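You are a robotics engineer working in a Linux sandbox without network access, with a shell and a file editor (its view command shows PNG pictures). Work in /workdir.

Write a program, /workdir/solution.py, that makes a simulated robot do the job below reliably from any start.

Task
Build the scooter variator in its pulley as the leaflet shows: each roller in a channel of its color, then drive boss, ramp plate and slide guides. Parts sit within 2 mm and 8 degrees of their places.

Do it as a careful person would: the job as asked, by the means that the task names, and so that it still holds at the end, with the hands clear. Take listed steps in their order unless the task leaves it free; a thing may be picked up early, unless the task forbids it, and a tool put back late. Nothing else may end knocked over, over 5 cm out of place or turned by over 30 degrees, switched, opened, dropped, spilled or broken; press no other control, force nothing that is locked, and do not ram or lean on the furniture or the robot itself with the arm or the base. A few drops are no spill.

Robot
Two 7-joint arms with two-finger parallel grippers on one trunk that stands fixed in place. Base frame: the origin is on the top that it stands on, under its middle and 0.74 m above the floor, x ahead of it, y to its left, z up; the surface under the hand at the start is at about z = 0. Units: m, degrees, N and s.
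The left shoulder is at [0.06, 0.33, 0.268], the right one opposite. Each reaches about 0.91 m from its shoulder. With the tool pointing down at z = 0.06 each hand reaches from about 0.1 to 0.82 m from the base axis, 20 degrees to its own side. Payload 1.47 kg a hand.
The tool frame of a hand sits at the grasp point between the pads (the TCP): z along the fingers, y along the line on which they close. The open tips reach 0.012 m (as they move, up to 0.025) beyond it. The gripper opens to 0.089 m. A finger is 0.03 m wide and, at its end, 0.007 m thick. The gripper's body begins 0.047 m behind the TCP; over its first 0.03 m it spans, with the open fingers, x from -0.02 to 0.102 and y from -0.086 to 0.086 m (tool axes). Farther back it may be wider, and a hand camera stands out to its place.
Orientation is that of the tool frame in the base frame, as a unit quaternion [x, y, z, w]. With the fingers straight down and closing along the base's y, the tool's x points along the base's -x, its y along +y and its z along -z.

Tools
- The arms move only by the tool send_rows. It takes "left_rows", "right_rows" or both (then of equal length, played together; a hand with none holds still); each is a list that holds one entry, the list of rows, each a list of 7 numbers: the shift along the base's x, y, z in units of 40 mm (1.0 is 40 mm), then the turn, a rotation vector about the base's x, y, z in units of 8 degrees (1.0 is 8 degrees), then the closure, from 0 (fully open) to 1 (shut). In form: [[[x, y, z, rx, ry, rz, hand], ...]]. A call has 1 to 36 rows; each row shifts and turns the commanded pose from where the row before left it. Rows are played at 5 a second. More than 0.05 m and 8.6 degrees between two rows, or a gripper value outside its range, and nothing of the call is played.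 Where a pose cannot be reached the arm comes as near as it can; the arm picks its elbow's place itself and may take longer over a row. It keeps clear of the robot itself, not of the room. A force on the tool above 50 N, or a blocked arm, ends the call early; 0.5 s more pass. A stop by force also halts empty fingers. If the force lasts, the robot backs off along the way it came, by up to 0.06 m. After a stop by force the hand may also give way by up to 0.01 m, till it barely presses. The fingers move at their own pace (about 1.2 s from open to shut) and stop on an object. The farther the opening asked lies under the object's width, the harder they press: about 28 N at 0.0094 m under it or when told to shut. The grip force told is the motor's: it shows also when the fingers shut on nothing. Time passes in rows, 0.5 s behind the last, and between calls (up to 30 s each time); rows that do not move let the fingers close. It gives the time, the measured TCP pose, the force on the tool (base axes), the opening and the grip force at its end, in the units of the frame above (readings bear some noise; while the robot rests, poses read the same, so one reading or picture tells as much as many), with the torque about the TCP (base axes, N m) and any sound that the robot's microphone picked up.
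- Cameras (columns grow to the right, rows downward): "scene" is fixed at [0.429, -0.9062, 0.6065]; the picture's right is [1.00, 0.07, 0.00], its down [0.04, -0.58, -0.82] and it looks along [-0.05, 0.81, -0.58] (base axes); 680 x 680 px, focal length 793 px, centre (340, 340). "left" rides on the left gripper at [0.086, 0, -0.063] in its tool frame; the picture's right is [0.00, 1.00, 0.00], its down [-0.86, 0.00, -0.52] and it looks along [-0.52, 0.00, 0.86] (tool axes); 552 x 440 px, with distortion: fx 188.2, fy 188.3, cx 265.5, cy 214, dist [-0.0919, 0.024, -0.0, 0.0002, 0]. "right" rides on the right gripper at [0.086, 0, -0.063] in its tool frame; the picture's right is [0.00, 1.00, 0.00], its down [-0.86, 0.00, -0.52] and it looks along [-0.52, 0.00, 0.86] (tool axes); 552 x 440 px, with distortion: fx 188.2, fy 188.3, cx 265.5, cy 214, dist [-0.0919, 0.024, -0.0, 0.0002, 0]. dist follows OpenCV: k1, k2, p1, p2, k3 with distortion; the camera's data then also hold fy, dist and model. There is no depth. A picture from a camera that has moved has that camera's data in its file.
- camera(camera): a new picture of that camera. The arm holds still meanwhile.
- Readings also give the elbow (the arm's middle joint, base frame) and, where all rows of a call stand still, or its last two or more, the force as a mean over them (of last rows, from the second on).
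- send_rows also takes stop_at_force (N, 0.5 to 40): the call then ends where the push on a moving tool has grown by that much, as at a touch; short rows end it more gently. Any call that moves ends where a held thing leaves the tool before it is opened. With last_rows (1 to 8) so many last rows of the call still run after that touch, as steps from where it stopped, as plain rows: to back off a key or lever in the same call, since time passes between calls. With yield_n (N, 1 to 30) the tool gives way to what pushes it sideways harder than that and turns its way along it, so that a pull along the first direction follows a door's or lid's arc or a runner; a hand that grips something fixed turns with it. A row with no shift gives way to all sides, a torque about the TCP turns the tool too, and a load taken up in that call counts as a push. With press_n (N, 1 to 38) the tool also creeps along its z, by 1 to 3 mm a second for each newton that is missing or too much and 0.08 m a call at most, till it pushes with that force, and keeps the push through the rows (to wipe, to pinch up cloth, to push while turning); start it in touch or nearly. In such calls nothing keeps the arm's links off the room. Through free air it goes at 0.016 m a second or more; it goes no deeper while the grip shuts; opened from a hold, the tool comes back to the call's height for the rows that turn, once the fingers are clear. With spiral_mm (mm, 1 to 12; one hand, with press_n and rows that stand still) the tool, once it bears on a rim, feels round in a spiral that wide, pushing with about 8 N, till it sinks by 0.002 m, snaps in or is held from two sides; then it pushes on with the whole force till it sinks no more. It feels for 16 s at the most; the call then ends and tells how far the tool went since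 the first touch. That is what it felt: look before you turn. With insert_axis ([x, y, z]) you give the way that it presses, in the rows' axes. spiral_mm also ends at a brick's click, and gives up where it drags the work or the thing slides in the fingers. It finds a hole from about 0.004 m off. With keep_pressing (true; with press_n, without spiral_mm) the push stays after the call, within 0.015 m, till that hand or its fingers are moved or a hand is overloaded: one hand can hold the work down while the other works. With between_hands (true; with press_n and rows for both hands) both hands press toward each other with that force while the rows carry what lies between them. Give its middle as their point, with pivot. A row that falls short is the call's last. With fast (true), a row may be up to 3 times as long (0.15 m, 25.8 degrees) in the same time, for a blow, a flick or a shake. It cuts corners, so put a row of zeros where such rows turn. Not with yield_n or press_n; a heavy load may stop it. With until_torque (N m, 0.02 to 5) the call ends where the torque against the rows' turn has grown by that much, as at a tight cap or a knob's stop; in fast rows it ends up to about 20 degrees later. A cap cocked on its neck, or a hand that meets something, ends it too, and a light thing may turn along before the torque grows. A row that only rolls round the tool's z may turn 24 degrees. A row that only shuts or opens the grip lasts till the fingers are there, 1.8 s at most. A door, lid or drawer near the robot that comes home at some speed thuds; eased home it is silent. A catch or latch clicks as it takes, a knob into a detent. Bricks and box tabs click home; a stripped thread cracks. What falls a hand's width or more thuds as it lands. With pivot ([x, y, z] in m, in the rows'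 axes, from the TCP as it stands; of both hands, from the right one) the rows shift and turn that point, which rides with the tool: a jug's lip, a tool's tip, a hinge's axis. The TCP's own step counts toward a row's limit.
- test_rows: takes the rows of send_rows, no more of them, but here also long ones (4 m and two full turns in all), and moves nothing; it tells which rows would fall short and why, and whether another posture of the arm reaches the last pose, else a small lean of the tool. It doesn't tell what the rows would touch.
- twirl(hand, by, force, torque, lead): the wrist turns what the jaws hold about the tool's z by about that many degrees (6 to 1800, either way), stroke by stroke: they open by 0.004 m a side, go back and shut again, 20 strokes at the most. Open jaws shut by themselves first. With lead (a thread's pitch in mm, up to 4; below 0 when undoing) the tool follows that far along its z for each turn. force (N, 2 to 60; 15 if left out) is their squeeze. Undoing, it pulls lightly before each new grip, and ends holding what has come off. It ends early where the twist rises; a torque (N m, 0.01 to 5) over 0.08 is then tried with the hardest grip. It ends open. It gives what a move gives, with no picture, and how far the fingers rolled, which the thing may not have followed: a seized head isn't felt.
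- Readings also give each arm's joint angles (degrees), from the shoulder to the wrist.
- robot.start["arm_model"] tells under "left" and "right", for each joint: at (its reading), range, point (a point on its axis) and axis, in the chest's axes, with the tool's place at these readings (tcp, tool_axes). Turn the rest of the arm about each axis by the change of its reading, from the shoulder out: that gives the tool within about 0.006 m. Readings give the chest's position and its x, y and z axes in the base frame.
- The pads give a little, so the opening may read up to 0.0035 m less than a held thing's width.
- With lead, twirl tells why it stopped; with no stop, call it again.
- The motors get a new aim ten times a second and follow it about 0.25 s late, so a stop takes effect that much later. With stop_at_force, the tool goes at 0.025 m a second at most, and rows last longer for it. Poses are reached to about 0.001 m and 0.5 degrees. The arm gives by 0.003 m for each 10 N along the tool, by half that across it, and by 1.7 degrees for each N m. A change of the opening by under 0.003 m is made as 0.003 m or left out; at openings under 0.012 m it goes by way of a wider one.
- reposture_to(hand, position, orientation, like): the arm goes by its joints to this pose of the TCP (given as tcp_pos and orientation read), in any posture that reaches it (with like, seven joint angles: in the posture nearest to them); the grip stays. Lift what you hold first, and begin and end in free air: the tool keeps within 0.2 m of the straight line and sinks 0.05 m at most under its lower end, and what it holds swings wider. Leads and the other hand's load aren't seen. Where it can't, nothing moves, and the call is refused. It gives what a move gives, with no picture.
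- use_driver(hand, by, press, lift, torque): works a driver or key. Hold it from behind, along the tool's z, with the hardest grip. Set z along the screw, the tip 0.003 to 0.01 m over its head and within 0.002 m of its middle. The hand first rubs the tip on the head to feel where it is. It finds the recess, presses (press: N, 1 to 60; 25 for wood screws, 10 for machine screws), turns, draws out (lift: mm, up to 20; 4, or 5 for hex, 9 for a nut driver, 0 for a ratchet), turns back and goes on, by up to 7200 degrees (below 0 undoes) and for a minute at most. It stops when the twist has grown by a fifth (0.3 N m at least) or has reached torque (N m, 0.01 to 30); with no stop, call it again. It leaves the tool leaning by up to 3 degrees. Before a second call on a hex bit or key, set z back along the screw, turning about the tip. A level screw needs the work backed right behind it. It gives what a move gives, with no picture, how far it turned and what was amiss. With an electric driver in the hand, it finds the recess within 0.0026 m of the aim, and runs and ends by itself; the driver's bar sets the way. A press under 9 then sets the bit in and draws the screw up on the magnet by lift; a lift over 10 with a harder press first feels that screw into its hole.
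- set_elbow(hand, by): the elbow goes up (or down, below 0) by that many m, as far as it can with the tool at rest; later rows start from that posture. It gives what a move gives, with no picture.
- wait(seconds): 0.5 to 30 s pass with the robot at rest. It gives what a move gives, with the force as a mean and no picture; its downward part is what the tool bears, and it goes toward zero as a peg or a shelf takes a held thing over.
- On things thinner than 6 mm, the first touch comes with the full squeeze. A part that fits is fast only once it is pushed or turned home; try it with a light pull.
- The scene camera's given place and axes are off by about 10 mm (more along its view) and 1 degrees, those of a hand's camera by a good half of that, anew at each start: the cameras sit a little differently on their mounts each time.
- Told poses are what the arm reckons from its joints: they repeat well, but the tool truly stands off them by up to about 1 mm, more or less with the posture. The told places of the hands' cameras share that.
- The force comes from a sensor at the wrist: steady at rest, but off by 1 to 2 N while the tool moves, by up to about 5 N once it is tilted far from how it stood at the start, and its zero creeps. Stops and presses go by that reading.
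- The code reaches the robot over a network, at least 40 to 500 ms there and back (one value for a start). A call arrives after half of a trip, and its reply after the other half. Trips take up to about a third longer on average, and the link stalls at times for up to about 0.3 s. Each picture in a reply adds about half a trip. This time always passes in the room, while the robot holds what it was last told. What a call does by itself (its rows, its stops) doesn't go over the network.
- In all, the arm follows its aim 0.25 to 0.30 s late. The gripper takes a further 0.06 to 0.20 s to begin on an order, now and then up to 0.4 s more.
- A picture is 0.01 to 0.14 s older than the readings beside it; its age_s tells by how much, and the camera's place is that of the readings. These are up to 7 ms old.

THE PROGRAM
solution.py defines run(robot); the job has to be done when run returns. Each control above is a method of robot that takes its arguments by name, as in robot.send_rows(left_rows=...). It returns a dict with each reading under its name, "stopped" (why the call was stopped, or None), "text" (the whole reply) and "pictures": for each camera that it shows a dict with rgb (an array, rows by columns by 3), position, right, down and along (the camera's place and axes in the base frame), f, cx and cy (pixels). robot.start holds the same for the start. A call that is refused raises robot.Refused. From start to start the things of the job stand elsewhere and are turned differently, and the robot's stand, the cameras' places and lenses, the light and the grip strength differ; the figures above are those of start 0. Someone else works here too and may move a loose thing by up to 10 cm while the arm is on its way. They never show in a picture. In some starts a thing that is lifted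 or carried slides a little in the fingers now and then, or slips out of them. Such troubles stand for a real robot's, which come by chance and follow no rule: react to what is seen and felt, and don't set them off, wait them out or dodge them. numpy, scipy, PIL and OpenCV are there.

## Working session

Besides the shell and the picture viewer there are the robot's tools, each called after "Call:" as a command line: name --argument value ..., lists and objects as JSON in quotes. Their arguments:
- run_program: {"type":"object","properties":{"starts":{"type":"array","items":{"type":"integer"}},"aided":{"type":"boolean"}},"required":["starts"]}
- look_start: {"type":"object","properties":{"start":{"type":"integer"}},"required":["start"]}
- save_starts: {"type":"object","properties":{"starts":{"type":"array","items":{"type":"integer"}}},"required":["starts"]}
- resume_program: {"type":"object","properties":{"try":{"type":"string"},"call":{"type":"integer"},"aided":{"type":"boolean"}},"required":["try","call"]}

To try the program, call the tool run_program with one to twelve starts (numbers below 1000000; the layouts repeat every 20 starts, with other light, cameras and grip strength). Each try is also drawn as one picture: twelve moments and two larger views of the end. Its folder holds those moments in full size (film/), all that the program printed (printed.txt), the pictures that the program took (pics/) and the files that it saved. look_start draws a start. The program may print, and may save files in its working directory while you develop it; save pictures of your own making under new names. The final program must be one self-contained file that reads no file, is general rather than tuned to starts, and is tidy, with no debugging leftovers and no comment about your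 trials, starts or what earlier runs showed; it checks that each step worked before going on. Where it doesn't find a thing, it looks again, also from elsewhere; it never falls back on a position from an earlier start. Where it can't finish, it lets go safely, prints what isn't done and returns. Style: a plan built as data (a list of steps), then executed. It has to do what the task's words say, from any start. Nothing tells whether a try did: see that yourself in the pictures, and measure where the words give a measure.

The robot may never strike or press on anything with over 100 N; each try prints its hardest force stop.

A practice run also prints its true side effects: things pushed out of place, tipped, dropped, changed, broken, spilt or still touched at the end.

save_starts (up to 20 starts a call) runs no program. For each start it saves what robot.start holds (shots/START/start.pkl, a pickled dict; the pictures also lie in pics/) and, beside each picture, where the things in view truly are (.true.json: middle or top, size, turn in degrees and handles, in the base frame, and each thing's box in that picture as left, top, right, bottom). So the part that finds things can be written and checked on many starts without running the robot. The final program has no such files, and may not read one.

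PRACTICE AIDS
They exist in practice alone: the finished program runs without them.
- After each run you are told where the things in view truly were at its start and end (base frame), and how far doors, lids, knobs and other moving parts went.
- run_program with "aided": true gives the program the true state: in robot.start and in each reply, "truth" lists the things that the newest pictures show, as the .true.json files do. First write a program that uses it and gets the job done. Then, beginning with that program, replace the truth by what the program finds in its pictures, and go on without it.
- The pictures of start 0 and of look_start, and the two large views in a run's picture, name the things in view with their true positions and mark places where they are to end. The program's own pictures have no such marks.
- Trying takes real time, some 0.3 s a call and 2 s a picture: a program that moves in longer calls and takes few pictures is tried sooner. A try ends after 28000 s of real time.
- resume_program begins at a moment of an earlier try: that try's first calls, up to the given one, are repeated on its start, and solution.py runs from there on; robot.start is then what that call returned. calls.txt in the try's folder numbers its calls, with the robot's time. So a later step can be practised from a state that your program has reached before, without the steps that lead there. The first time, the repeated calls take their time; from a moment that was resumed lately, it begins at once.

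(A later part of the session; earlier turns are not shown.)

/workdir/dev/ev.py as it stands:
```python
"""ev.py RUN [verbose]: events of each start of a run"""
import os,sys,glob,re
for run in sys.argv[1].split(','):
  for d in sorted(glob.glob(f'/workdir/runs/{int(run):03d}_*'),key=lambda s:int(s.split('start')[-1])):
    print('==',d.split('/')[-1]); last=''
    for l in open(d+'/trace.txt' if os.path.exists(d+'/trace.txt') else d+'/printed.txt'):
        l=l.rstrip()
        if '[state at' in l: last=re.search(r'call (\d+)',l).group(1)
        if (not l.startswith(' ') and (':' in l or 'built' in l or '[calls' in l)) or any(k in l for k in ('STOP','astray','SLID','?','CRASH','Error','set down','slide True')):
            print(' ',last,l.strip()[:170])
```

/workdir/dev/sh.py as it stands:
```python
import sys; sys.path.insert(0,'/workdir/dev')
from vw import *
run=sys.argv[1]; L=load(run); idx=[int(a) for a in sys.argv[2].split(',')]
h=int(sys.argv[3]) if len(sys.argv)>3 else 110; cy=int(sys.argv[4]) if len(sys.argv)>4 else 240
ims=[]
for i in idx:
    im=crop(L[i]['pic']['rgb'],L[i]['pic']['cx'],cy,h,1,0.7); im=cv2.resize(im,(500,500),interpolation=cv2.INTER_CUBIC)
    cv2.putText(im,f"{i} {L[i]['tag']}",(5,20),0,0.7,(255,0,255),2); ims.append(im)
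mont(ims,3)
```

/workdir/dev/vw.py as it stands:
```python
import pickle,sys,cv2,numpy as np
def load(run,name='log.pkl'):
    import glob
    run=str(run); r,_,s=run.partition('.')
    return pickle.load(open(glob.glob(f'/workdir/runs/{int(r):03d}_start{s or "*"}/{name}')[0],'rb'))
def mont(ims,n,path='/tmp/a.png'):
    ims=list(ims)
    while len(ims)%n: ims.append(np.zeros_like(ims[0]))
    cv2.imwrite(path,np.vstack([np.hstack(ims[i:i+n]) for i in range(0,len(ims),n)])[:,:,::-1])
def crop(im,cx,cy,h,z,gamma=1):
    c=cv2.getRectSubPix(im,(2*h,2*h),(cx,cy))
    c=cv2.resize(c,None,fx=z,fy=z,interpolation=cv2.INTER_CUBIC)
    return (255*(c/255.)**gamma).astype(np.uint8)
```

```bash
cd /workdir; python3 dev/ev.py 29; tail -n 32 runs/029_start13/trace.txt | cut -c1-330
```

```text
== 029_start1
  165 set down [  0.398   0.393   0.027 150.     54.   ] [0.2 0.9 0.5]
  217 set down [  0.275   0.463   0.053 120.    -24.   ] [ 0.9  0.8 -0.4]
  269 astray slide guide [-39.8  23.   51.7]
  393 The variator is built.
  393 [calls 444]
== 029_start3
  134 roller? [1.   0.69 0.  ]
  199 set down [  0.175  -0.013   0.046 210.     24.   ] [-0.4  0.7 -0.5]
  281 ramp plate: the ramp plate has moved
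  301 ramp plate: the ramp plate is not where it was seen
  338 astray slide guide [39.8 23.  51.7]
  338 astray slide guide [39.8 23.  51.7]
  385 set down [  0.36    0.288   0.03  270.      0.   ] [-0.2 -0.5 -1.1]
  485 The variator is built.
  485 [calls 536]
== 029_start4
  198 [call 216 STOP] stopped in row 1 (right hand): the held thing left the tool; the commanded pose is now the measured one
  198 yellow roller at 300 degrees: the fingers missed the yellow roller
  262 boss? 0.096 0.8080001
  291 ramp plate: the fingers missed the ramp plate
  291 boss? 0.09016393 0.7950819
  437 The variator is built.
  437 [calls 488]
== 029_start6
  197 set down [  0.184  -0.077   0.054 120.    -24.   ] [-0.1  0.7  0.1]
  279 slide guide at 30 degrees: the slide guide has moved
  337 [call 355 STOP] stopped in row 15 (left hand): the held thing left the tool; the commanded pose is now the measured one
  337 slide guide at 150 degrees: the slide guide slipped out of the fingers
  414 set down [  0.193  -0.07    0.032 180.    -12.   ] [-0.  -0.5 -0. ]
  441 The variator is built.
  441 [calls 492]
== 029_start11
  135 [call 153 STOP] stopped in row 28 (left hand): the held thing left the tool; the commanded pose is now the measured one
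  135 yellow roller at 180 degrees: the yellow roller slipped out of the fingers
  220 drive boss: the drive boss has moved
  240 [call 258 STOP] stopped in row 5 (left hand): the held thing left the tool; the commanded pose is now the measured one
  240 drive boss: the drive boss slipped out of the fingers
  267 set down [  0.196  -0.096   0.036 120.    -36.   ] [ 0.5 -0.  -0.5]
  296 set down [  0.27   -0.021   0.064 270.     54.   ] [ 0.5  0.6 -0.8]
  480 The variator is built.
  480 [calls 535]
== 029_start12
  105 yellow roller at 60 degrees: the yellow roller has moved
  125 astray yellow roller [16.8 31.3 42.1]
  125 astray yellow roller [16.6 31.7 42.1]
  157 yellow roller at 60 degrees: the fingers missed the yellow roller
  157 roller? [1.   0.72 0.5 ]
  157 astray yellow roller [14.7 26.5 41.9]
  157 roller? [1.   0.75 0.47]
  157 astray yellow roller [14.9 27.1 42. ]
  177 yellow roller at 180 degrees: the fingers missed the yellow roller
  177 roller? [1.   0.79 0.45]
  177 astray yellow roller [14.5 26.4 42. ]
  177 roller? [1.   0.74 0.42]
  177 astray yellow roller [14.9 26.8 42. ]
  197 yellow roller at 180 degrees: the fingers missed the yellow roller
  197 roller? [1.   0.85 0.57]
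  197 astray yellow roller [14.8 26.6 41.5]
  197 roller? [1.   0.67 0.35]
  197 astray yellow roller [15.1 26.2 41.6]
  236 yellow roller at 180 degrees: the fingers missed the yellow roller
  236 roller? [1.   0.87 0.45]
  236 astray yellow roller [14.8 27.2 42.1]
  236 roller? [1.   0.88 0.49]
  236 astray yellow roller [14.7 26.8 42.1]
  260 yellow roller at 300 degrees: the fingers missed the yellow roller
  260 roller? [1.   0.84 0.5 ]
  260 astray yellow roller [14.4 26.6 42.1]
  260 roller? [1.   0.81 0.5 ]
  260 astray yellow roller [14.7 26.5 42.2]
  280 yellow roller at 300 degrees: the fingers missed the yellow roller
  280 roller? [1.   0.79 0.54]
  280 astray yellow roller [14.4 26.6 41.5]
  280 roller? [0.92 0.74 0.45]
  280 astray yellow roller [14.4 26.8 41.5]
  304 yellow roller at 300 degrees: the fingers missed the yellow roller
  304 roller? [0.98 0.97 0.5 ]
  304 astray yellow roller [14.8 27.2 42.2]
  304 roller? [0.99 0.75 0.42]
  304 astray yellow roller [14.7 26.9 42. ]
  328 yellow roller at 60 degrees: the fingers missed the yellow roller
  328 roller? [0.93 0.74 0.5 ]
  328 astray yellow roller [14.8 26.3 42.2]
  328 roller? [1.   0.88 0.39]
  328 astray yellow roller [15.1 26.8 42. ]
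  348 yellow roller at 60 degrees: the fingers missed the yellow roller
  348 roller? [1.   0.91 0.5 ]
  348 astray yellow roller [14.3 27.3 41.5]
  348 roller? [1.   0.65 0.5 ]
  348 astray yellow roller [14.5 27.4 41.6]
  371 yellow roller at 60 degrees: the fingers missed the yellow roller
  371 roller? [1.   0.79 0.56]
  371 astray yellow roller [14.9 26.6 41.4]
  371 roller? [0.92 0.72 0.41]
  371 astray yellow roller [15.3 26.7 41.5]
  391 roller? [0.94 0.8  0.51]
  391 astray yellow roller [14.6 26.3 41.7]
  391 roller? [1.   0.64 0.5 ]
  391 astray yellow roller [13.9 26.3 41.5]
  424 yellow roller at 300 degrees: the yellow roller is not where it was seen
  427 yellow roller at 300 degrees: the fingers missed the yellow roller
  427 roller? [1.   0.98 0.5 ]
  427 astray yellow roller [14.6 27.4 42.1]
  427 roller? [1.   0.89 0.38]
  427 astray yellow roller [15.4 26.8 42.1]
  450 yellow roller at 300 degrees: the fingers missed the yellow roller
  450 roller? [1.   0.61 0.49]
  450 astray yellow roller [14.6 26.3 42. ]
  450 roller? [1.   0.79 0.5 ]
  450 astray yellow roller [15.1 26.4 42.1]
  470 yellow roller at 60 degrees: the fingers missed the yellow roller
  470 roller? [1.   0.95 0.5 ]
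  470 astray yellow roller [14.4 27.5 41.6]
  470 roller? [1.   0.73 0.53]
  470 astray yellow roller [14.3 26.8 41.5]
  493 yellow roller at 60 degrees: the fingers missed the yellow roller
  493 roller? [0.69 0.72 0.5 ]
  493 astray yellow roller [14.5 28.  41.5]
  493 roller? [0.68 0.74 0.49]
  493 astray yellow roller [15.1 28.2 41.4]
  513 [call 524 STOP] stopped in row 1 (left hand): the held thing left the tool; the commanded pose is now the measured one
  513 yellow roller at 60 degrees: the fingers missed the yellow roller
  513 roller? [0.68 0.94 0.47]
  513 astray yellow roller [14.7 28.8 42.1]
  513 roller? [0.91 0.87 0.48]
  513 astray yellow roller [14.9 28.4 42.1]
  537 [call 544 STOP] stopped in row 1 (left hand): the held thing left the tool; the commanded pose is now the measured one
  537 yellow roller at 300 degrees: the fingers missed the yellow roller
  537 roller? [1.   0.61 0.5 ]
  537 astray yellow roller [13.7 26.8 42. ]
  537 roller? [1.   0.57 0.5 ]
  537 astray yellow roller [14.1 27.1 42.3]
  557 yellow roller at 300 degrees: the fingers missed the yellow roller
  557 roller? [1.   0.68 0.5 ]
  557 astray yellow roller [14.2 26.7 42.2]
  557 roller? [1.   0.59 0.5 ]
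  557 astray yellow roller [14.5 26.7 42.1]
  577 yellow roller at 300 degrees: the fingers missed the yellow roller
  577 roller? [1.   0.72 0.46]
  577 astray yellow roller [14.5 27.4 41.5]
  577 roller? [1.   0.84 0.58]
  577 astray yellow roller [14.2 26.8 41.4]
  600 yellow roller at 60 degrees: the fingers missed the yellow roller
  600 roller? [0.94 0.79 0.34]
  600 astray yellow roller [15.1 25.5 41.4]
  600 roller? [0.98 0.84 0.66]
  600 astray yellow roller [14.9 26.2 41.4]
  620 yellow roller at 60 degrees: the yellow roller is not where it was seen
  623 yellow roller at 60 degrees: the yellow roller does not go in
  623 set down [  0.36    0.2     0.036 240.      0.   ] [ 0.5  0.4 -2.4]
  623 roller? [0.96 0.68 0.5 ]
  623 astray yellow roller [14.  26.7 42.3]
  623 roller? [1.   0.49 0.5 ]
  623 astray yellow roller [14.4 26.6 42.1]
  667 [pic 111 seat_straight] held [-0.4 -0.1  2.3] tilt 90 SLID
  667 roller? [1.  0.5 0.5]
  667 astray yellow roller [14.5 26.9 41.8]
  667 roller? [1.  0.8 0.5]
  667 astray yellow roller [14.2 27.4 41.9]
  667 Giving up: the yellow roller at 60 degrees has failed 12 times
  667 Not done: yellow roller at 60 degrees, drive boss, ramp plate, slide guide at 30 degrees, slide guide at 150 degrees, slide guide at 270 degrees
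  667 [calls 700]
== 029_start13
  93 red roller at 240 degrees: the left hand finds no way
  93 Giving up: the left hand finds no way
  93 Not done: red roller at 240 degrees, yellow roller at 60 degrees, yellow roller at 180 degrees, yellow roller at 300 degrees, drive boss, ramp plate, slide guide at 30 de
  93 [calls 132]
== 029_start14
  47 [call 65 STOP] stopped in row 32 (left hand): the held thing left the tool; the commanded pose is now the measured one
  47 red roller at 120 degrees: the red roller slipped out of the fingers
  103 red roller at 240 degrees: the red roller has moved
  123 set down [  0.295   0.431   0.032 240.      0.   ] [ 0.6 -0.   0. ]
  176 roller? [0.67 0.79 0.  ]
  259 set down [  0.392   0.348   0.034 150.      6.   ] [-0.5 -0.2  1. ]
  285 roller? [0.94 0.53 0.  ]
  285 roller? [1.   0.62 0.  ]
  317 boss? 0.061068702 0.63740456
  346 ramp plate: the fingers missed the ramp plate
  346 boss? 0.083333336 0.58712125
  452 slide guide at 150 degrees: the left hand finds no way
  515 slide guide at 270 degrees: the left hand finds no way
  533 slide guide at 270 degrees: the left hand finds no way
  551 set down [  0.18   -0.095   0.032 240.    -12.   ] [0.4 0.9 0. ]
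  578 The variator is built.
  578 [calls 629]
    [state at call 93, cpu 9]
    choices [(1.5, [0.13, -0.23], 'left', True), (1.3, [0.13, -0.23], 'right', True), (-0.9, [0.13, -0.23], 'left', False)]
    [pic 20 examine]
    [pic 21 examine]
    hypotheses [(0, 0.039), (0, 0.038), (0, 0.039), (1, 0.231)]
    tilted 0.4 0.039
    examined [ 136.4 -226.8   20.9] 0.4 [ 136.6 -226.8   18.5] 127.7 up [ 0. -1.  0.] 0.038
    choices [(1.4, [0.14, -0.23], 'left', True), (0.8, [0.14, -0.23], 'right', True), (-0.9, [0.14, -0.23], 'left', False)]
    [pic 22 pick]
    again [-0.1 -0.1  2.3] 0.011 grasp [-232.   24.] 0.015 0.028999999999999998
    gripped 0.0153 [-0.3  0.6  0.2] [0.6 0.1 0.6]
    [unreach] left [  0.384  -0.302   0.078 138.493  12.   ] 7 left hand would fall short: row 1 (row 1: the arm would meet the other arm; short by 0.015 m and 0.0 degrees; another posture of the arm reaches the last pose)
    [unreach] left [  0.384  -0.302   0.078 138.493  12.   ] 7 left hand would fall short: row 1, 2 (row 1: the arm would meet the other arm; short by 0.094 m and 0.0 degrees; another posture of the arm reaches the last pose)
red roller at 240 degrees: the left hand finds no way
    [unreach] left [  0.213  -0.132   0.04  150.      0.   ] 7 left hand would fall short: row 1 (row 1: the arm would meet the other arm; short by 0.015 m and 0.0 degrees; another posture of the arm reaches the last pose)
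    [unreach] left [  0.213  -0.102   0.04  150.      0.   ] 7 left hand would fall short: row 1 (row 1: the arm would meet the other arm; short by 0.015 m and 0.0 degrees; another posture of the arm reaches the last pose)
    [unreach] left [  0.243  -0.132   0.04  150.      0.   ] 7 left hand would fall short: row 1 (row 1: the arm would meet the other arm; short by 0.015 m and 0.0 degrees; another posture of the arm reaches the last pose)
    [unreach] left [  0.21  -0.13   0.04 150.     6.  ] 7 left hand would fall short: row 1 (row 1: the arm would meet the other arm; short by 0.015 m and 0.0 degrees; another posture of the arm reaches the last pose)
    [unreach] left [  0.216  -0.133   0.039 150.     -6.   ] 7 left hand would fall short: row 1 (row 1: the arm would meet the other arm; short by 0.015 m and 0.0 degrees; another posture of the arm reaches the last pose)
    [unreach] left [  0.183  -0.072   0.04  150.      0.   ] 7 left hand would fall short: row 1 (row 1: the arm would meet the other arm; short by 0.015 m and 0.0 degrees; another posture of the arm reaches the last pose)
    [unreach] left [  0.243  -0.102   0.04  150.      0.   ] 7 left hand would fall short: row 1 (row 1: the arm would meet the other arm; short by 0.015 m and 0.0 degrees; another posture of the arm reaches the last pose)
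    [unreach] left [  0.21  -0.1    0.04 150.     6.  ] 7 left hand would fall short: row 1 (row 1: the arm would meet the other arm; short by 0.015 m and 0.0 degrees; another posture of the arm reaches the last pose)
    [unreach] left [  0.216  -0.103   0.039 150.     -6.   ] 7 left hand would fall short: row 1 (row 1: the arm would meet the other arm; short by 0.015 m and 0.0 degrees; another posture of the arm reaches the last pose)
    [unreach] left [  0.242  -0.133   0.04  120.      0.   ] 7 left hand would fall short: row 1 (row 1: the arm would meet the other arm; short by 0.015 m and 0.0 degrees; another posture of the arm reaches the last pose)
    [unreach] left [  0.24  -0.13   0.04 150.     6.  ] 7 left hand would fall short: row 1 (row 1: the arm would meet the other arm; short by 0.015 m and 0.0 degrees; another posture of the arm reaches the last pose)
    [unreach] left [  0.246  -0.133   0.039 150.     -6.   ] 7 left hand would fall short: row 1 (row 1: the arm would meet the other arm; short by 0.015 m and 0.0 degrees; another posture of the arm reaches the last pose)
    [unreach] left [  0.213  -0.072   0.04  150.      0.   ] 7 left hand would fall short: row 1 (row 1: the arm would meet the other arm; short by 0.015 m and 0.0 degrees; another posture of the arm reaches the last pose)
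    [unreach] left [  0.212  -0.133   0.04  120.      0.   ] 7 left hand would fall short: row 1 (row 1: the arm would meet the other arm; short by 0.015 m and 0.0 degrees; another posture of the arm reaches the last pose)
    [unreach] left [  0.273  -0.132   0.04  150.      0.   ] 7 left hand would fall short: row 1 (row 1: the arm would meet the other arm; short by 0.015 m and 0.0 degrees; another posture of the arm reaches the last pose)
Giving up: the left hand finds no way
Not done: red roller at 240 degrees, yellow roller at 60 degrees, yellow roller at 180 degrees, yellow roller at 300 degrees, drive boss, ramp plate, slide guide at 30 degrees, slide guide at 150 degrees, slide guide at 270 degrees
[calls 132]
```

```bash
cd /workdir; sed -n '/state at call 105/,/state at call 236/p' runs/029_start12/trace.txt | cut -c1-200 | head -80; grep -A2 "choices" runs/029_start12/trace.txt | grep gripped | cut -c1-100
```

```text
    [state at call 105, cpu 11]
    choices [(4.1, [0.38, 0.39], 'left', True), (4.1, [0.31, 0.35], 'left', True), (4.0, [0.36, 0.29], 'left', True)]
    [pic 20 examine]
    [pic 21 examine]
    hypotheses [(0, 0.099), (0, 0.099), (0, 0.099), (1, 0.27)]
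    tilted 1.2 0.099
    examined [379.6 388.8  19.7] 0.1 [379.6 388.9  20.3] 76.4 up [ 0. -1.  0.] 0.099
    choices [(4.3, [0.38, 0.39], 'left', True), (2.3, [0.38, 0.39], 'right', True), (0.8, [0.38, 0.39], 'left', False)]
    [pic 22 pick]
    again [-0.2  0.1  9.8] 0.998 grasp [76.  0.] 0.015 0.028999999999999998
yellow roller at 60 degrees: the yellow roller has moved
    [pic 23 free_hand]
    [pic 24 review]
    pulley [-0.37  0.02  0.05  0.09] 91.0
yellow roller at 60 degrees
    [state at call 125, cpu 14]
    choices [(4.0, [0.33, 0.4], 'left', True), (4.0, [0.31, 0.35], 'left', True), (4.0, [0.35, 0.29], 'left', True)]
    [pic 25 examine]
    [pic 26 examine]
    hypotheses [(0, 0.15), (0, 0.15), (0, 0.309), (1, 0.246)]
    tilted 11.5 0.087
    examined [329.9 399.2  21.9] 0.5 [329.7 400.   21.2] 134.3 up [-0.   -0.98 -0.2 ] 0.087
    choices [(4.4, [0.33, 0.4], 'left', True), (1.0, [0.33, 0.4], 'left', False), (-1.8, [0.33, 0.4], 'right', False)]
    [pic 27 pick]
    again [0.  0.1 0.3] 0.083 grasp [-226.    0.] 0.015 0.028999999999999998
    gripped 0.0161 [0.4 0.4 0.4] [0.3 0.2 0.3]
    [pic 28 seat_straight] held [-1.1 -0.8 -0.9] tilt 101
    pulley [ 0.09 -0.2  -0.11 -0.1 ] 88.0
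    down [ 0.2 -0.3  2.3  0.1 -0.1] [0.  0.  0.7]
    [pic 29 review]
    pulley [ 0.19  0.87 -2.07 -0.11] 81.0
    astray yellow roller [16.8 31.3 42.1]
    [pic 30 review]
    pulley [ 0.16 -0.11 -0.02 -0.06] 93.0
    astray yellow roller [16.6 31.7 42.1]
yellow roller at 60 degrees
    [state at call 157, cpu 18]
    choices [(7.6, [0.25, 0.13], 'left', False), (6.9, [0.25, 0.13], 'right', False), (4.0, [0.31, 0.35], 'left', True)]
    gripped 0.0 [ 1.9 -1.6  5.4] [-3.7  1.6 14.7]
yellow roller at 60 degrees: the fingers missed the yellow roller
    [pic 31 free_hand]
    [pic 32 review]
    pulley [-0.8   0.03 -5.43  0.21] 99.0
    roller? [1.   0.72 0.5 ]
    astray yellow roller [14.7 26.5 41.9]
    [pic 33 review]
    pulley [-0.01 -0.07 -0.08 -0.07] 92.0
    roller? [1.   0.75 0.47]
    astray yellow roller [14.9 27.1 42. ]
yellow roller at 180 degrees
    [state at call 177, cpu 21]
    choices [(7.7, [0.25, 0.13], 'left', False), (7.0, [0.25, 0.13], 'right', False), (3.9, [0.35, 0.29], 'left', True)]
    gripped 0.0 [ 1.1 -0.1  4.6] [-3.1  4.3 14.6]
yellow roller at 180 degrees: the fingers missed the yellow roller
    [pic 34 free_hand]
    [pic 35 review]
    pulley [ 0.01 -1.1  -6.97  0.  ] 94.0
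    roller? [1.   0.79 0.45]
    astray yellow roller [14.5 26.4 42. ]
    [pic 36 review]
    pulley [ 0.29 -0.19 -0.   -0.05] 96.0
    roller? [1.   0.74 0.42]
    astray yellow roller [14.9 26.8 42. ]
yellow roller at 180 degrees
    [state at call 197, cpu 24]
    choices [(6.0, [0.25, 0.13], 'right', False), (5.2, [0.25, 0.13], 'left', False), (3.9, [0.35, 0.29], 'left', True)]
    [pic 37 calibrate]
    [pic 38 calibrate]
    [pic 39 calibrate]
    [pic 40 calibrate]
    [pic 41 calibrate]
  calibrated right [ 0.2541  0.0993 24.8946  0.    ] [ 0.0009 -0.0017 -0.001   0.3215 -0.3718 -0.423 ] 65.6 5
    gripped 0.0 [-0.4  2.4  4.7] [-0.8  0.   7.1]
yellow roller at 180 degrees: the fingers missed the yellow roller
    [pic 42 free_hand]
    [pic 43 review]
    pulley [ 0.03  1.25  0.95 -0.03] 86.0
    roller? [1.   0.85 0.57]
    astray yellow roller [14.8 26.6 41.5]
    [pic 44 review]
    gripped 0.0 [ 1.9 -1.6  5.4] [-3.7  1.6 14.7]
    gripped 0.0 [ 1.1 -0.1  4.6] [-3.1  4.3 14.6]
    gripped 0.0 [ 1.4 -1.3  4.6] [-1.2  1.7 11.8]
    gripped 0.0 [0.5 0.7 5. ] [-3.2  5.4 15. ]
    gripped 0.0 [-0.   2.5  4.7] [-0.8  0.3  6.8]
    gripped 0.0 [ 0.4 -0.5  4.7] [-2.   3.4 12.1]
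    gripped 0.0 [1.1 0.2 4.7] [-0.8  4.  12.8]
    gripped 0.0 [0.7 2.1 4.7] [-0.6 -0.4  8.4]
    gripped 0.0 [1.  2.  4.7] [-1.2  0.4  8. ]
    gripped 0.0 [ 0.9 -1.2  4.6] [-0.4  1.7 11.2]
    gripped 0.0 [ 1.5 -0.   4.9] [-0.9  4.1 13.2]
    gripped 0.0 [0.8 2.5 4.7] [-0.5  0.6  7.4]
    gripped 0.0 [2.1 0.2 4. ] [ 1.  -1.   7.7]
    gripped 0.0 [ 2.1 -1.3  5.4] [-0.5 -0.1  1.2]
    gripped 0.0 [ 3.4 -3.1  5.5] [0.2 0.  1.2]
    gripped 0.0 [ 2.4 -1.5  4.9] [ 0.3  1.1 10.4]
    gripped 0.0 [0.9 1.4 4.9] [-0.7  0.   6.8]
    gripped 0.0 [1.6 2.5 4.6] [ 0.3 -0.1  7.4]
```

```bash
cd /workdir; python3 dev/sh.py 29.12 22,23,24,30,33,34 100 170
```

```text
(no output)
```

View /tmp/a.png

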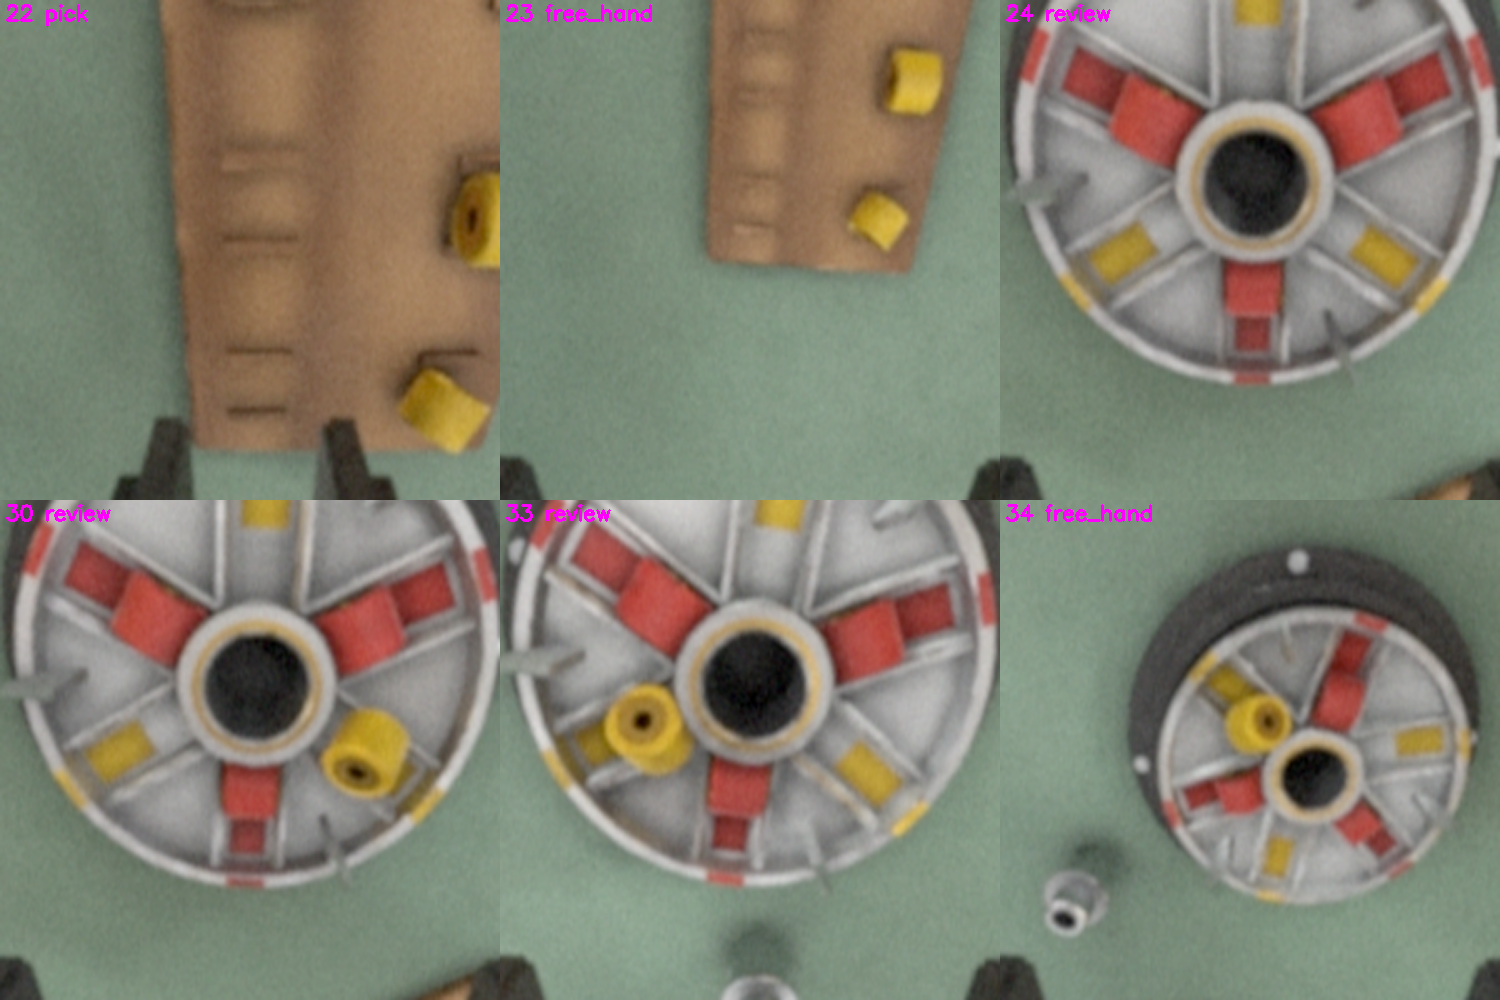

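```bash
cd /workdir; grep -h -B3 -A1 "missed the ramp" runs/029_start{4,14}/trace.txt | cut -c1-200; echo; grep -h -E "^    guide |review\] .*guide" runs/029_start{1,3}/trace.txt | cut -c1-200; echo; cat runs/02[89]_*/trace.txt | grep -A1 "grasp.*0.015 " | grep gripped | awk '{print $2}' | sort | uniq -c;  cat runs/02[89]_*/trace.txt | grep -A1 -E "grasp.* 0.0(17|32|2) " | grep gripped | awk '{print $2}' | sort | uniq -c; sed -n '/state at call 452/,/state at call 578/p' runs/029_start14/trace.txt | cut -c1-250 | grep -v "pic " | head -50
```

```text
    [pic 56 pick]
    again [-0.2  0.1 -0.1] 0.043 grasp [43.  0.] 0.032 0.046
    gripped 0.0297 [ 0.6 -0.1  0.5] [0.1 0.5 0. ]
ramp plate: the fingers missed the ramp plate
    [pic 57 free_hand]
--
    [pic 66 pick]
    again [0.4 0.2 0.7] 0.033 grasp [28.  0.] 0.032 0.046
    gripped 0.0296 [-0.4 -0.1 -0.5] [-1.6  0.5  2. ]
ramp plate: the fingers missed the ramp plate
    [pic 67 free_hand]

    guide 150 [10. 10.] [4.3]
    [pic 60 review] plate r1.0 z55 tilt0 yaw1; guide r46.1 z56 tilt0 yaw0;
    guide 30 [-2.4  0. ] [0.7]
    [pic 67 review] plate r1.0 z55 tilt0 yaw-1; guide r45.7 z56 tilt0 yaw-1; guide r46.0 z56 tilt0 yaw0;
    guide 30 [-0.6  0.5] [0.9]
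    guide 150 [-0.7  0.7] [1.1]
    [pic 76 review] plate r0.0 z55 tilt0 yaw0; guide r46.1 z56 tilt0 yaw0; guide r45.8 z56 tilt0 yaw0; guide r46.0 z56 tilt0 yaw0;
    guide 30 [0.1 0.2] [1.]
    guide 150 [0.3 0. ] [0.7]
    guide 270 [ 0.3 -0.1] [0.1]
    [pic 66 review] plate r1.0 z55 tilt0 yaw1; guide r46.3 z59 tilt18 yaw0;
    guide 30 [-1.1 -2.5] [-2.2]
    [pic 69 review] plate r1.0 z55 tilt0 yaw1; guide r46.3 z59 tilt18 yaw0;
    guide 30 [ 1.1 -2.2] [-2.2]
    [pic 77 review] plate r1.0 z55 tilt0 yaw0; guide r45.8 z56 tilt0 yaw0;
    guide 30 [-1.8  0.8] [1.7]
    [pic 84 review] plate r1.0 z55 tilt0 yaw0; guide r45.8 z56 tilt0 yaw1; guide r46.2 z56 tilt0 yaw0;
    guide 30 [-0.3  0.5] [1.5]
    guide 150 [-0.7  0.8] [1.6]
    [pic 93 review] plate r0.0 z55 tilt0 yaw0; guide r45.6 z56 tilt0 yaw-1; guide r46.0 z56 tilt0 yaw1; guide r46.1 z56 tilt0 yaw1;
    guide 30 [0.1 0.4] [1.2]
    guide 150 [ 0.8 -0.2] [1.5]
    guide 270 [0.2 0.3] [1.1]

     30 0.0147
     12 0.0148
      4 0.0149
      7 0.0151
     18 0.0152
     10 0.0153
      7 0.0154
      1 0.0161
      1 0.0176
      1 0.0179
      1 0.0152
      2 0.0166
     10 0.0167
      5 0.0168
      5 0.0169
      2 0.0171
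      4 0.0172
      7 0.0173
      3 0.0192
      1 0.0194
      1 0.0195
      2 0.0196
      1 0.0198
      5 0.02
      1 0.0201
      1 0.0243
      1 0.0295
      1 0.0296
      2 0.0297
      1 0.0307
      1 0.0308
      1 0.0309
      1 0.0313
      3 0.0317
      1 0.0319
      3 0.032
    [state at call 452, cpu 53]
    choices [(3.1, [0.06, -0.15], 'left', True), (3.0, [0.2, -0.22], 'left', True), (0.1, [0.06, -0.15], 'left', False)]
    [unreach] left [  0.061  -0.148   0.1   120.      0.   ] 6 left hand would fall short: row 5 (row 5: the arm would meet the other arm; short by 0.01 m and 0.0 degrees; no clear posture reaches the last pose from here; it does with the tool turned
    [unreach] left [  0.061  -0.148   0.1   140.      0.   ] 6 left hand would fall short: row 5 (row 5: the arm would meet the other arm; short by 0.01 m and 3.0 degrees; no clear posture reaches the last pose from here; it does with the tool turned
    [unreach] left [  0.061  -0.148   0.1   100.      0.   ] 6 left hand would fall short: row 5 (row 5: the arm would meet the other arm; short by 0.01 m and 3.0 degrees; no clear posture reaches the last pose from here; it does with the tool turned
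    [unreach] left [  0.061  -0.148   0.1   160.      0.   ] 6 left hand would fall short: row 5, 6 (row 5: the arm would meet the other arm; short by 0.009 m and 5.0 degrees; no clear posture reaches the last pose from here; it does with the tool tu
    [unreach] left [ 0.061 -0.148  0.1   80.     0.   ] 6 left hand would fall short: row 5, 6 (row 5: the arm would meet the other arm; short by 0.01 m and 5.0 degrees; no clear posture reaches the last pose from here; it does with the tool turned b
    [unreach] left [  0.061  -0.148   0.1   180.      0.   ] 6 left hand would fall short: row 5, 6 (row 5: the arm would meet the other arm; short by 0.01 m and 8.0 degrees; no clear posture reaches the last pose from here; it does with the tool tur
    [unreach] left [ 0.061 -0.148  0.1   60.     0.   ] 6 left hand would fall short: row 5, 6 (row 5: the arm would meet the other arm; short by 0.01 m and 8.0 degrees; no clear posture reaches the last pose from here; it does with the tool turned b
    [unreach] left [  0.061  -0.148   0.1   200.      0.   ] 6 left hand would fall short: row 5, 6 (row 5: the arm would meet the other arm; short by 0.01 m and 10.0 degrees; no clear posture reaches the last pose from here; it does with the tool tu
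    [unreach] left [ 0.061 -0.148  0.1   40.     0.   ] 6 left hand would fall short: row 5, 6 (row 5: the arm would meet the other arm; short by 0.01 m and 11.0 degrees; no clear posture reaches the last pose from here; it does with the tool turned 
    [unreach] left [  0.061  -0.148   0.1   220.      0.   ] 6 left hand would fall short: row 5, 6 (row 5: the arm would meet the other arm; short by 0.01 m and 13.0 degrees; no clear posture reaches the last pose from here; it does with the tool tu
    [unreach] left [ 0.061 -0.148  0.1   20.     0.   ] 6 left hand would fall short: row 5, 6 (row 5: the arm would meet the other arm; short by 0.011 m and 14.0 degrees; no clear posture reaches the last pose from here; it does with the tool turned
    [unreach] left [  0.061  -0.148   0.1   240.      0.   ] 6 left hand would fall short: row 5, 6 (row 5: the arm would meet the other arm; short by 0.011 m and 17.0 degrees; no clear posture reaches the last pose from here; it does with the tool t
    [unreach] left [ 0.061 -0.148  0.1    0.     0.   ] 6 left hand would fall short: row 5, 6 (row 5: the arm would meet the other arm; short by 0.012 m and 18.0 degrees; no clear posture reaches the last pose from here; it does with the tool turned
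    [unreach] left [  0.061  -0.148   0.1   340.      0.   ] 6 left hand would fall short: row 5, 6 (row 5: the arm would meet the other arm; short by 0.012 m and 22.0 degrees; no clear posture reaches the last pose from here; it does with the tool t
    [unreach] left [  0.061  -0.148   0.1   320.      0.   ] 6 left hand would fall short: row 5, 6 (row 5: the arm would meet the other arm; short by 0.013 m and 26.0 degrees; no clear posture reaches the last pose from here; it does with the tool t
slide guide at 150 degrees: the left hand finds no way
slide guide at 150 degrees
    [state at call 470, cpu 53]
    choices [(3.0, [0.2, -0.22], 'left', True), (0.6, [0.06, -0.15], 'left', True), (0.1, [0.06, -0.15], 'left', False)]
    hypotheses [(0, 0.11), (0, 0.157), (0, 0.11), (1, 0.174), (1, 0.221), (1, 0.228), (1, 0.222), (5, 0.208), (3, 0.204)]
    tilted 8.2 0.093
    examined [ 200.5 -214.9    7.2] 0.1 [ 200.  -214.9   -1.3] -41.0 up [0. 0. 1.] 0.11
    choices [(3.5, [0.2, -0.22], 'left', True), (0.6, [0.2, -0.22], 'left', False), (-0.4, [0.2, -0.22], 'right', False)]
    again [0.2 0.1 0. ] 0.112 grasp [-41.   0.] 0.017 0.031
    gripped 0.0167 [-0.   0.1 -0. ] [-1.2 -0.3  0.1]
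    [unreach] left [   0.21     0.099    0.081 -179.966    0.   ] 8 left hand would fall short: row 2 (row 2: the arm would meet the other arm; short by 0.114 m and 47.0 degrees; another posture of the arm reaches the last pose)
    pulley [-0.14  0.07  0.01 -0.  ] 51.0
    notch 49 -0.48
      on fin False [-1.3 -0.1  7.9] [ 1.3  0.2 -0.1]
      against [ 1.9 -0.3  8.2] [0.4 0.2 0.1]
      foot in False [ 1.3 -0.7  2.4] [1.7 0.1 0.1]
      home [ 1.2 -0.2  0.4] [1.6 0.3 0.1]
    pulley [-0.14  0.01  0.25  0.13] 54.0
    guide 30 [0.9] [1.4]
    guide 150 [0.8] [1.2]
slide guide at 270 degrees
    [state at call 515, cpu 57]
    choices [(0.7, [0.06, -0.15], 'left', True), (0.2, [0.06, -0.15], 'left', False), (-1.2, [0.06, -0.15], 'right', False)]
    [unreach] left [ 0.063 -0.149  0.1   80.     0.   ] 6 left hand would fall short: row 5 (row 5: the arm would meet the other arm; short by 0.011 m and 0.0 degrees; no clear posture reaches the last pose from here; it does with the tool turned by 
    [unreach] left [ 0.063 -0.149  0.1   60.     0.   ] 6 left hand would fall short: row 5 (row 5: the arm would meet the other arm; short by 0.011 m and 3.0 degrees; no clear posture reaches the last pose from here; it does with the tool turned by 
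    [unreach] left [  0.063  -0.149   0.1   100.      0.   ] 6 left hand would fall short: row 5 (row 5: the arm would meet the other arm; short by 0.011 m and 3.0 degrees; no clear posture reaches the last pose from here; it does with the tool turne
    [unreach] left [ 0.063 -0.149  0.1   40.     0.   ] 6 left hand would fall short: row 5, 6 (row 5: the arm would meet the other arm; short by 0.011 m and 5.0 degrees; no clear posture reaches the last pose from here; it does with the tool turned 
    [unreach] left [  0.063  -0.149   0.1   120.      0.   ] 6 left hand would fall short: row 5, 6 (row 5: the arm would meet the other arm; short by 0.011 m and 5.0 degrees; no clear posture reaches the last pose from here; it does with the tool tu
    [unreach] left [ 0.063 -0.149  0.1   20.     0.   ] 6 left hand would fall short: row 5, 6 (row 5: the arm would meet the other arm; short by 0.011 m and 8.0 degrees; no clear posture reaches the last pose from here; it does with the tool turned 
    [unreach] left [  0.063  -0.149   0.1   140.      0.   ] 6 left hand would fall short: row 5, 6 (row 5: the arm would meet the other arm; short by 0.011 m and 8.0 degrees; no clear posture reaches the last pose from here; it does with the tool tu
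    [unreach] left [ 0.063 -0.149  0.1    0.     0.   ] 6 left hand would fall short: row 5, 6 (row 5: the arm would meet the other arm; short by 0.01 m and 11.0 degrees; no clear posture reaches the last pose from here; it does with the tool turned 
    [unreach] left [  0.063  -0.149   0.1   160.      0.   ] 6 left hand would fall short: row 5, 6 (row 5: the arm would meet the other arm; short by 0.01 m and 11.0 degrees; no clear posture reaches the last pose from here; it does with the tool tu
    [unreach] left [  0.063  -0.149   0.1   340.      0.   ] 6 left hand would fall short: row 5, 6 (row 5: the arm would meet the other arm; short by 0.011 m and 13.0 degrees; no clear posture reaches the last pose from here; it does with the tool t
```

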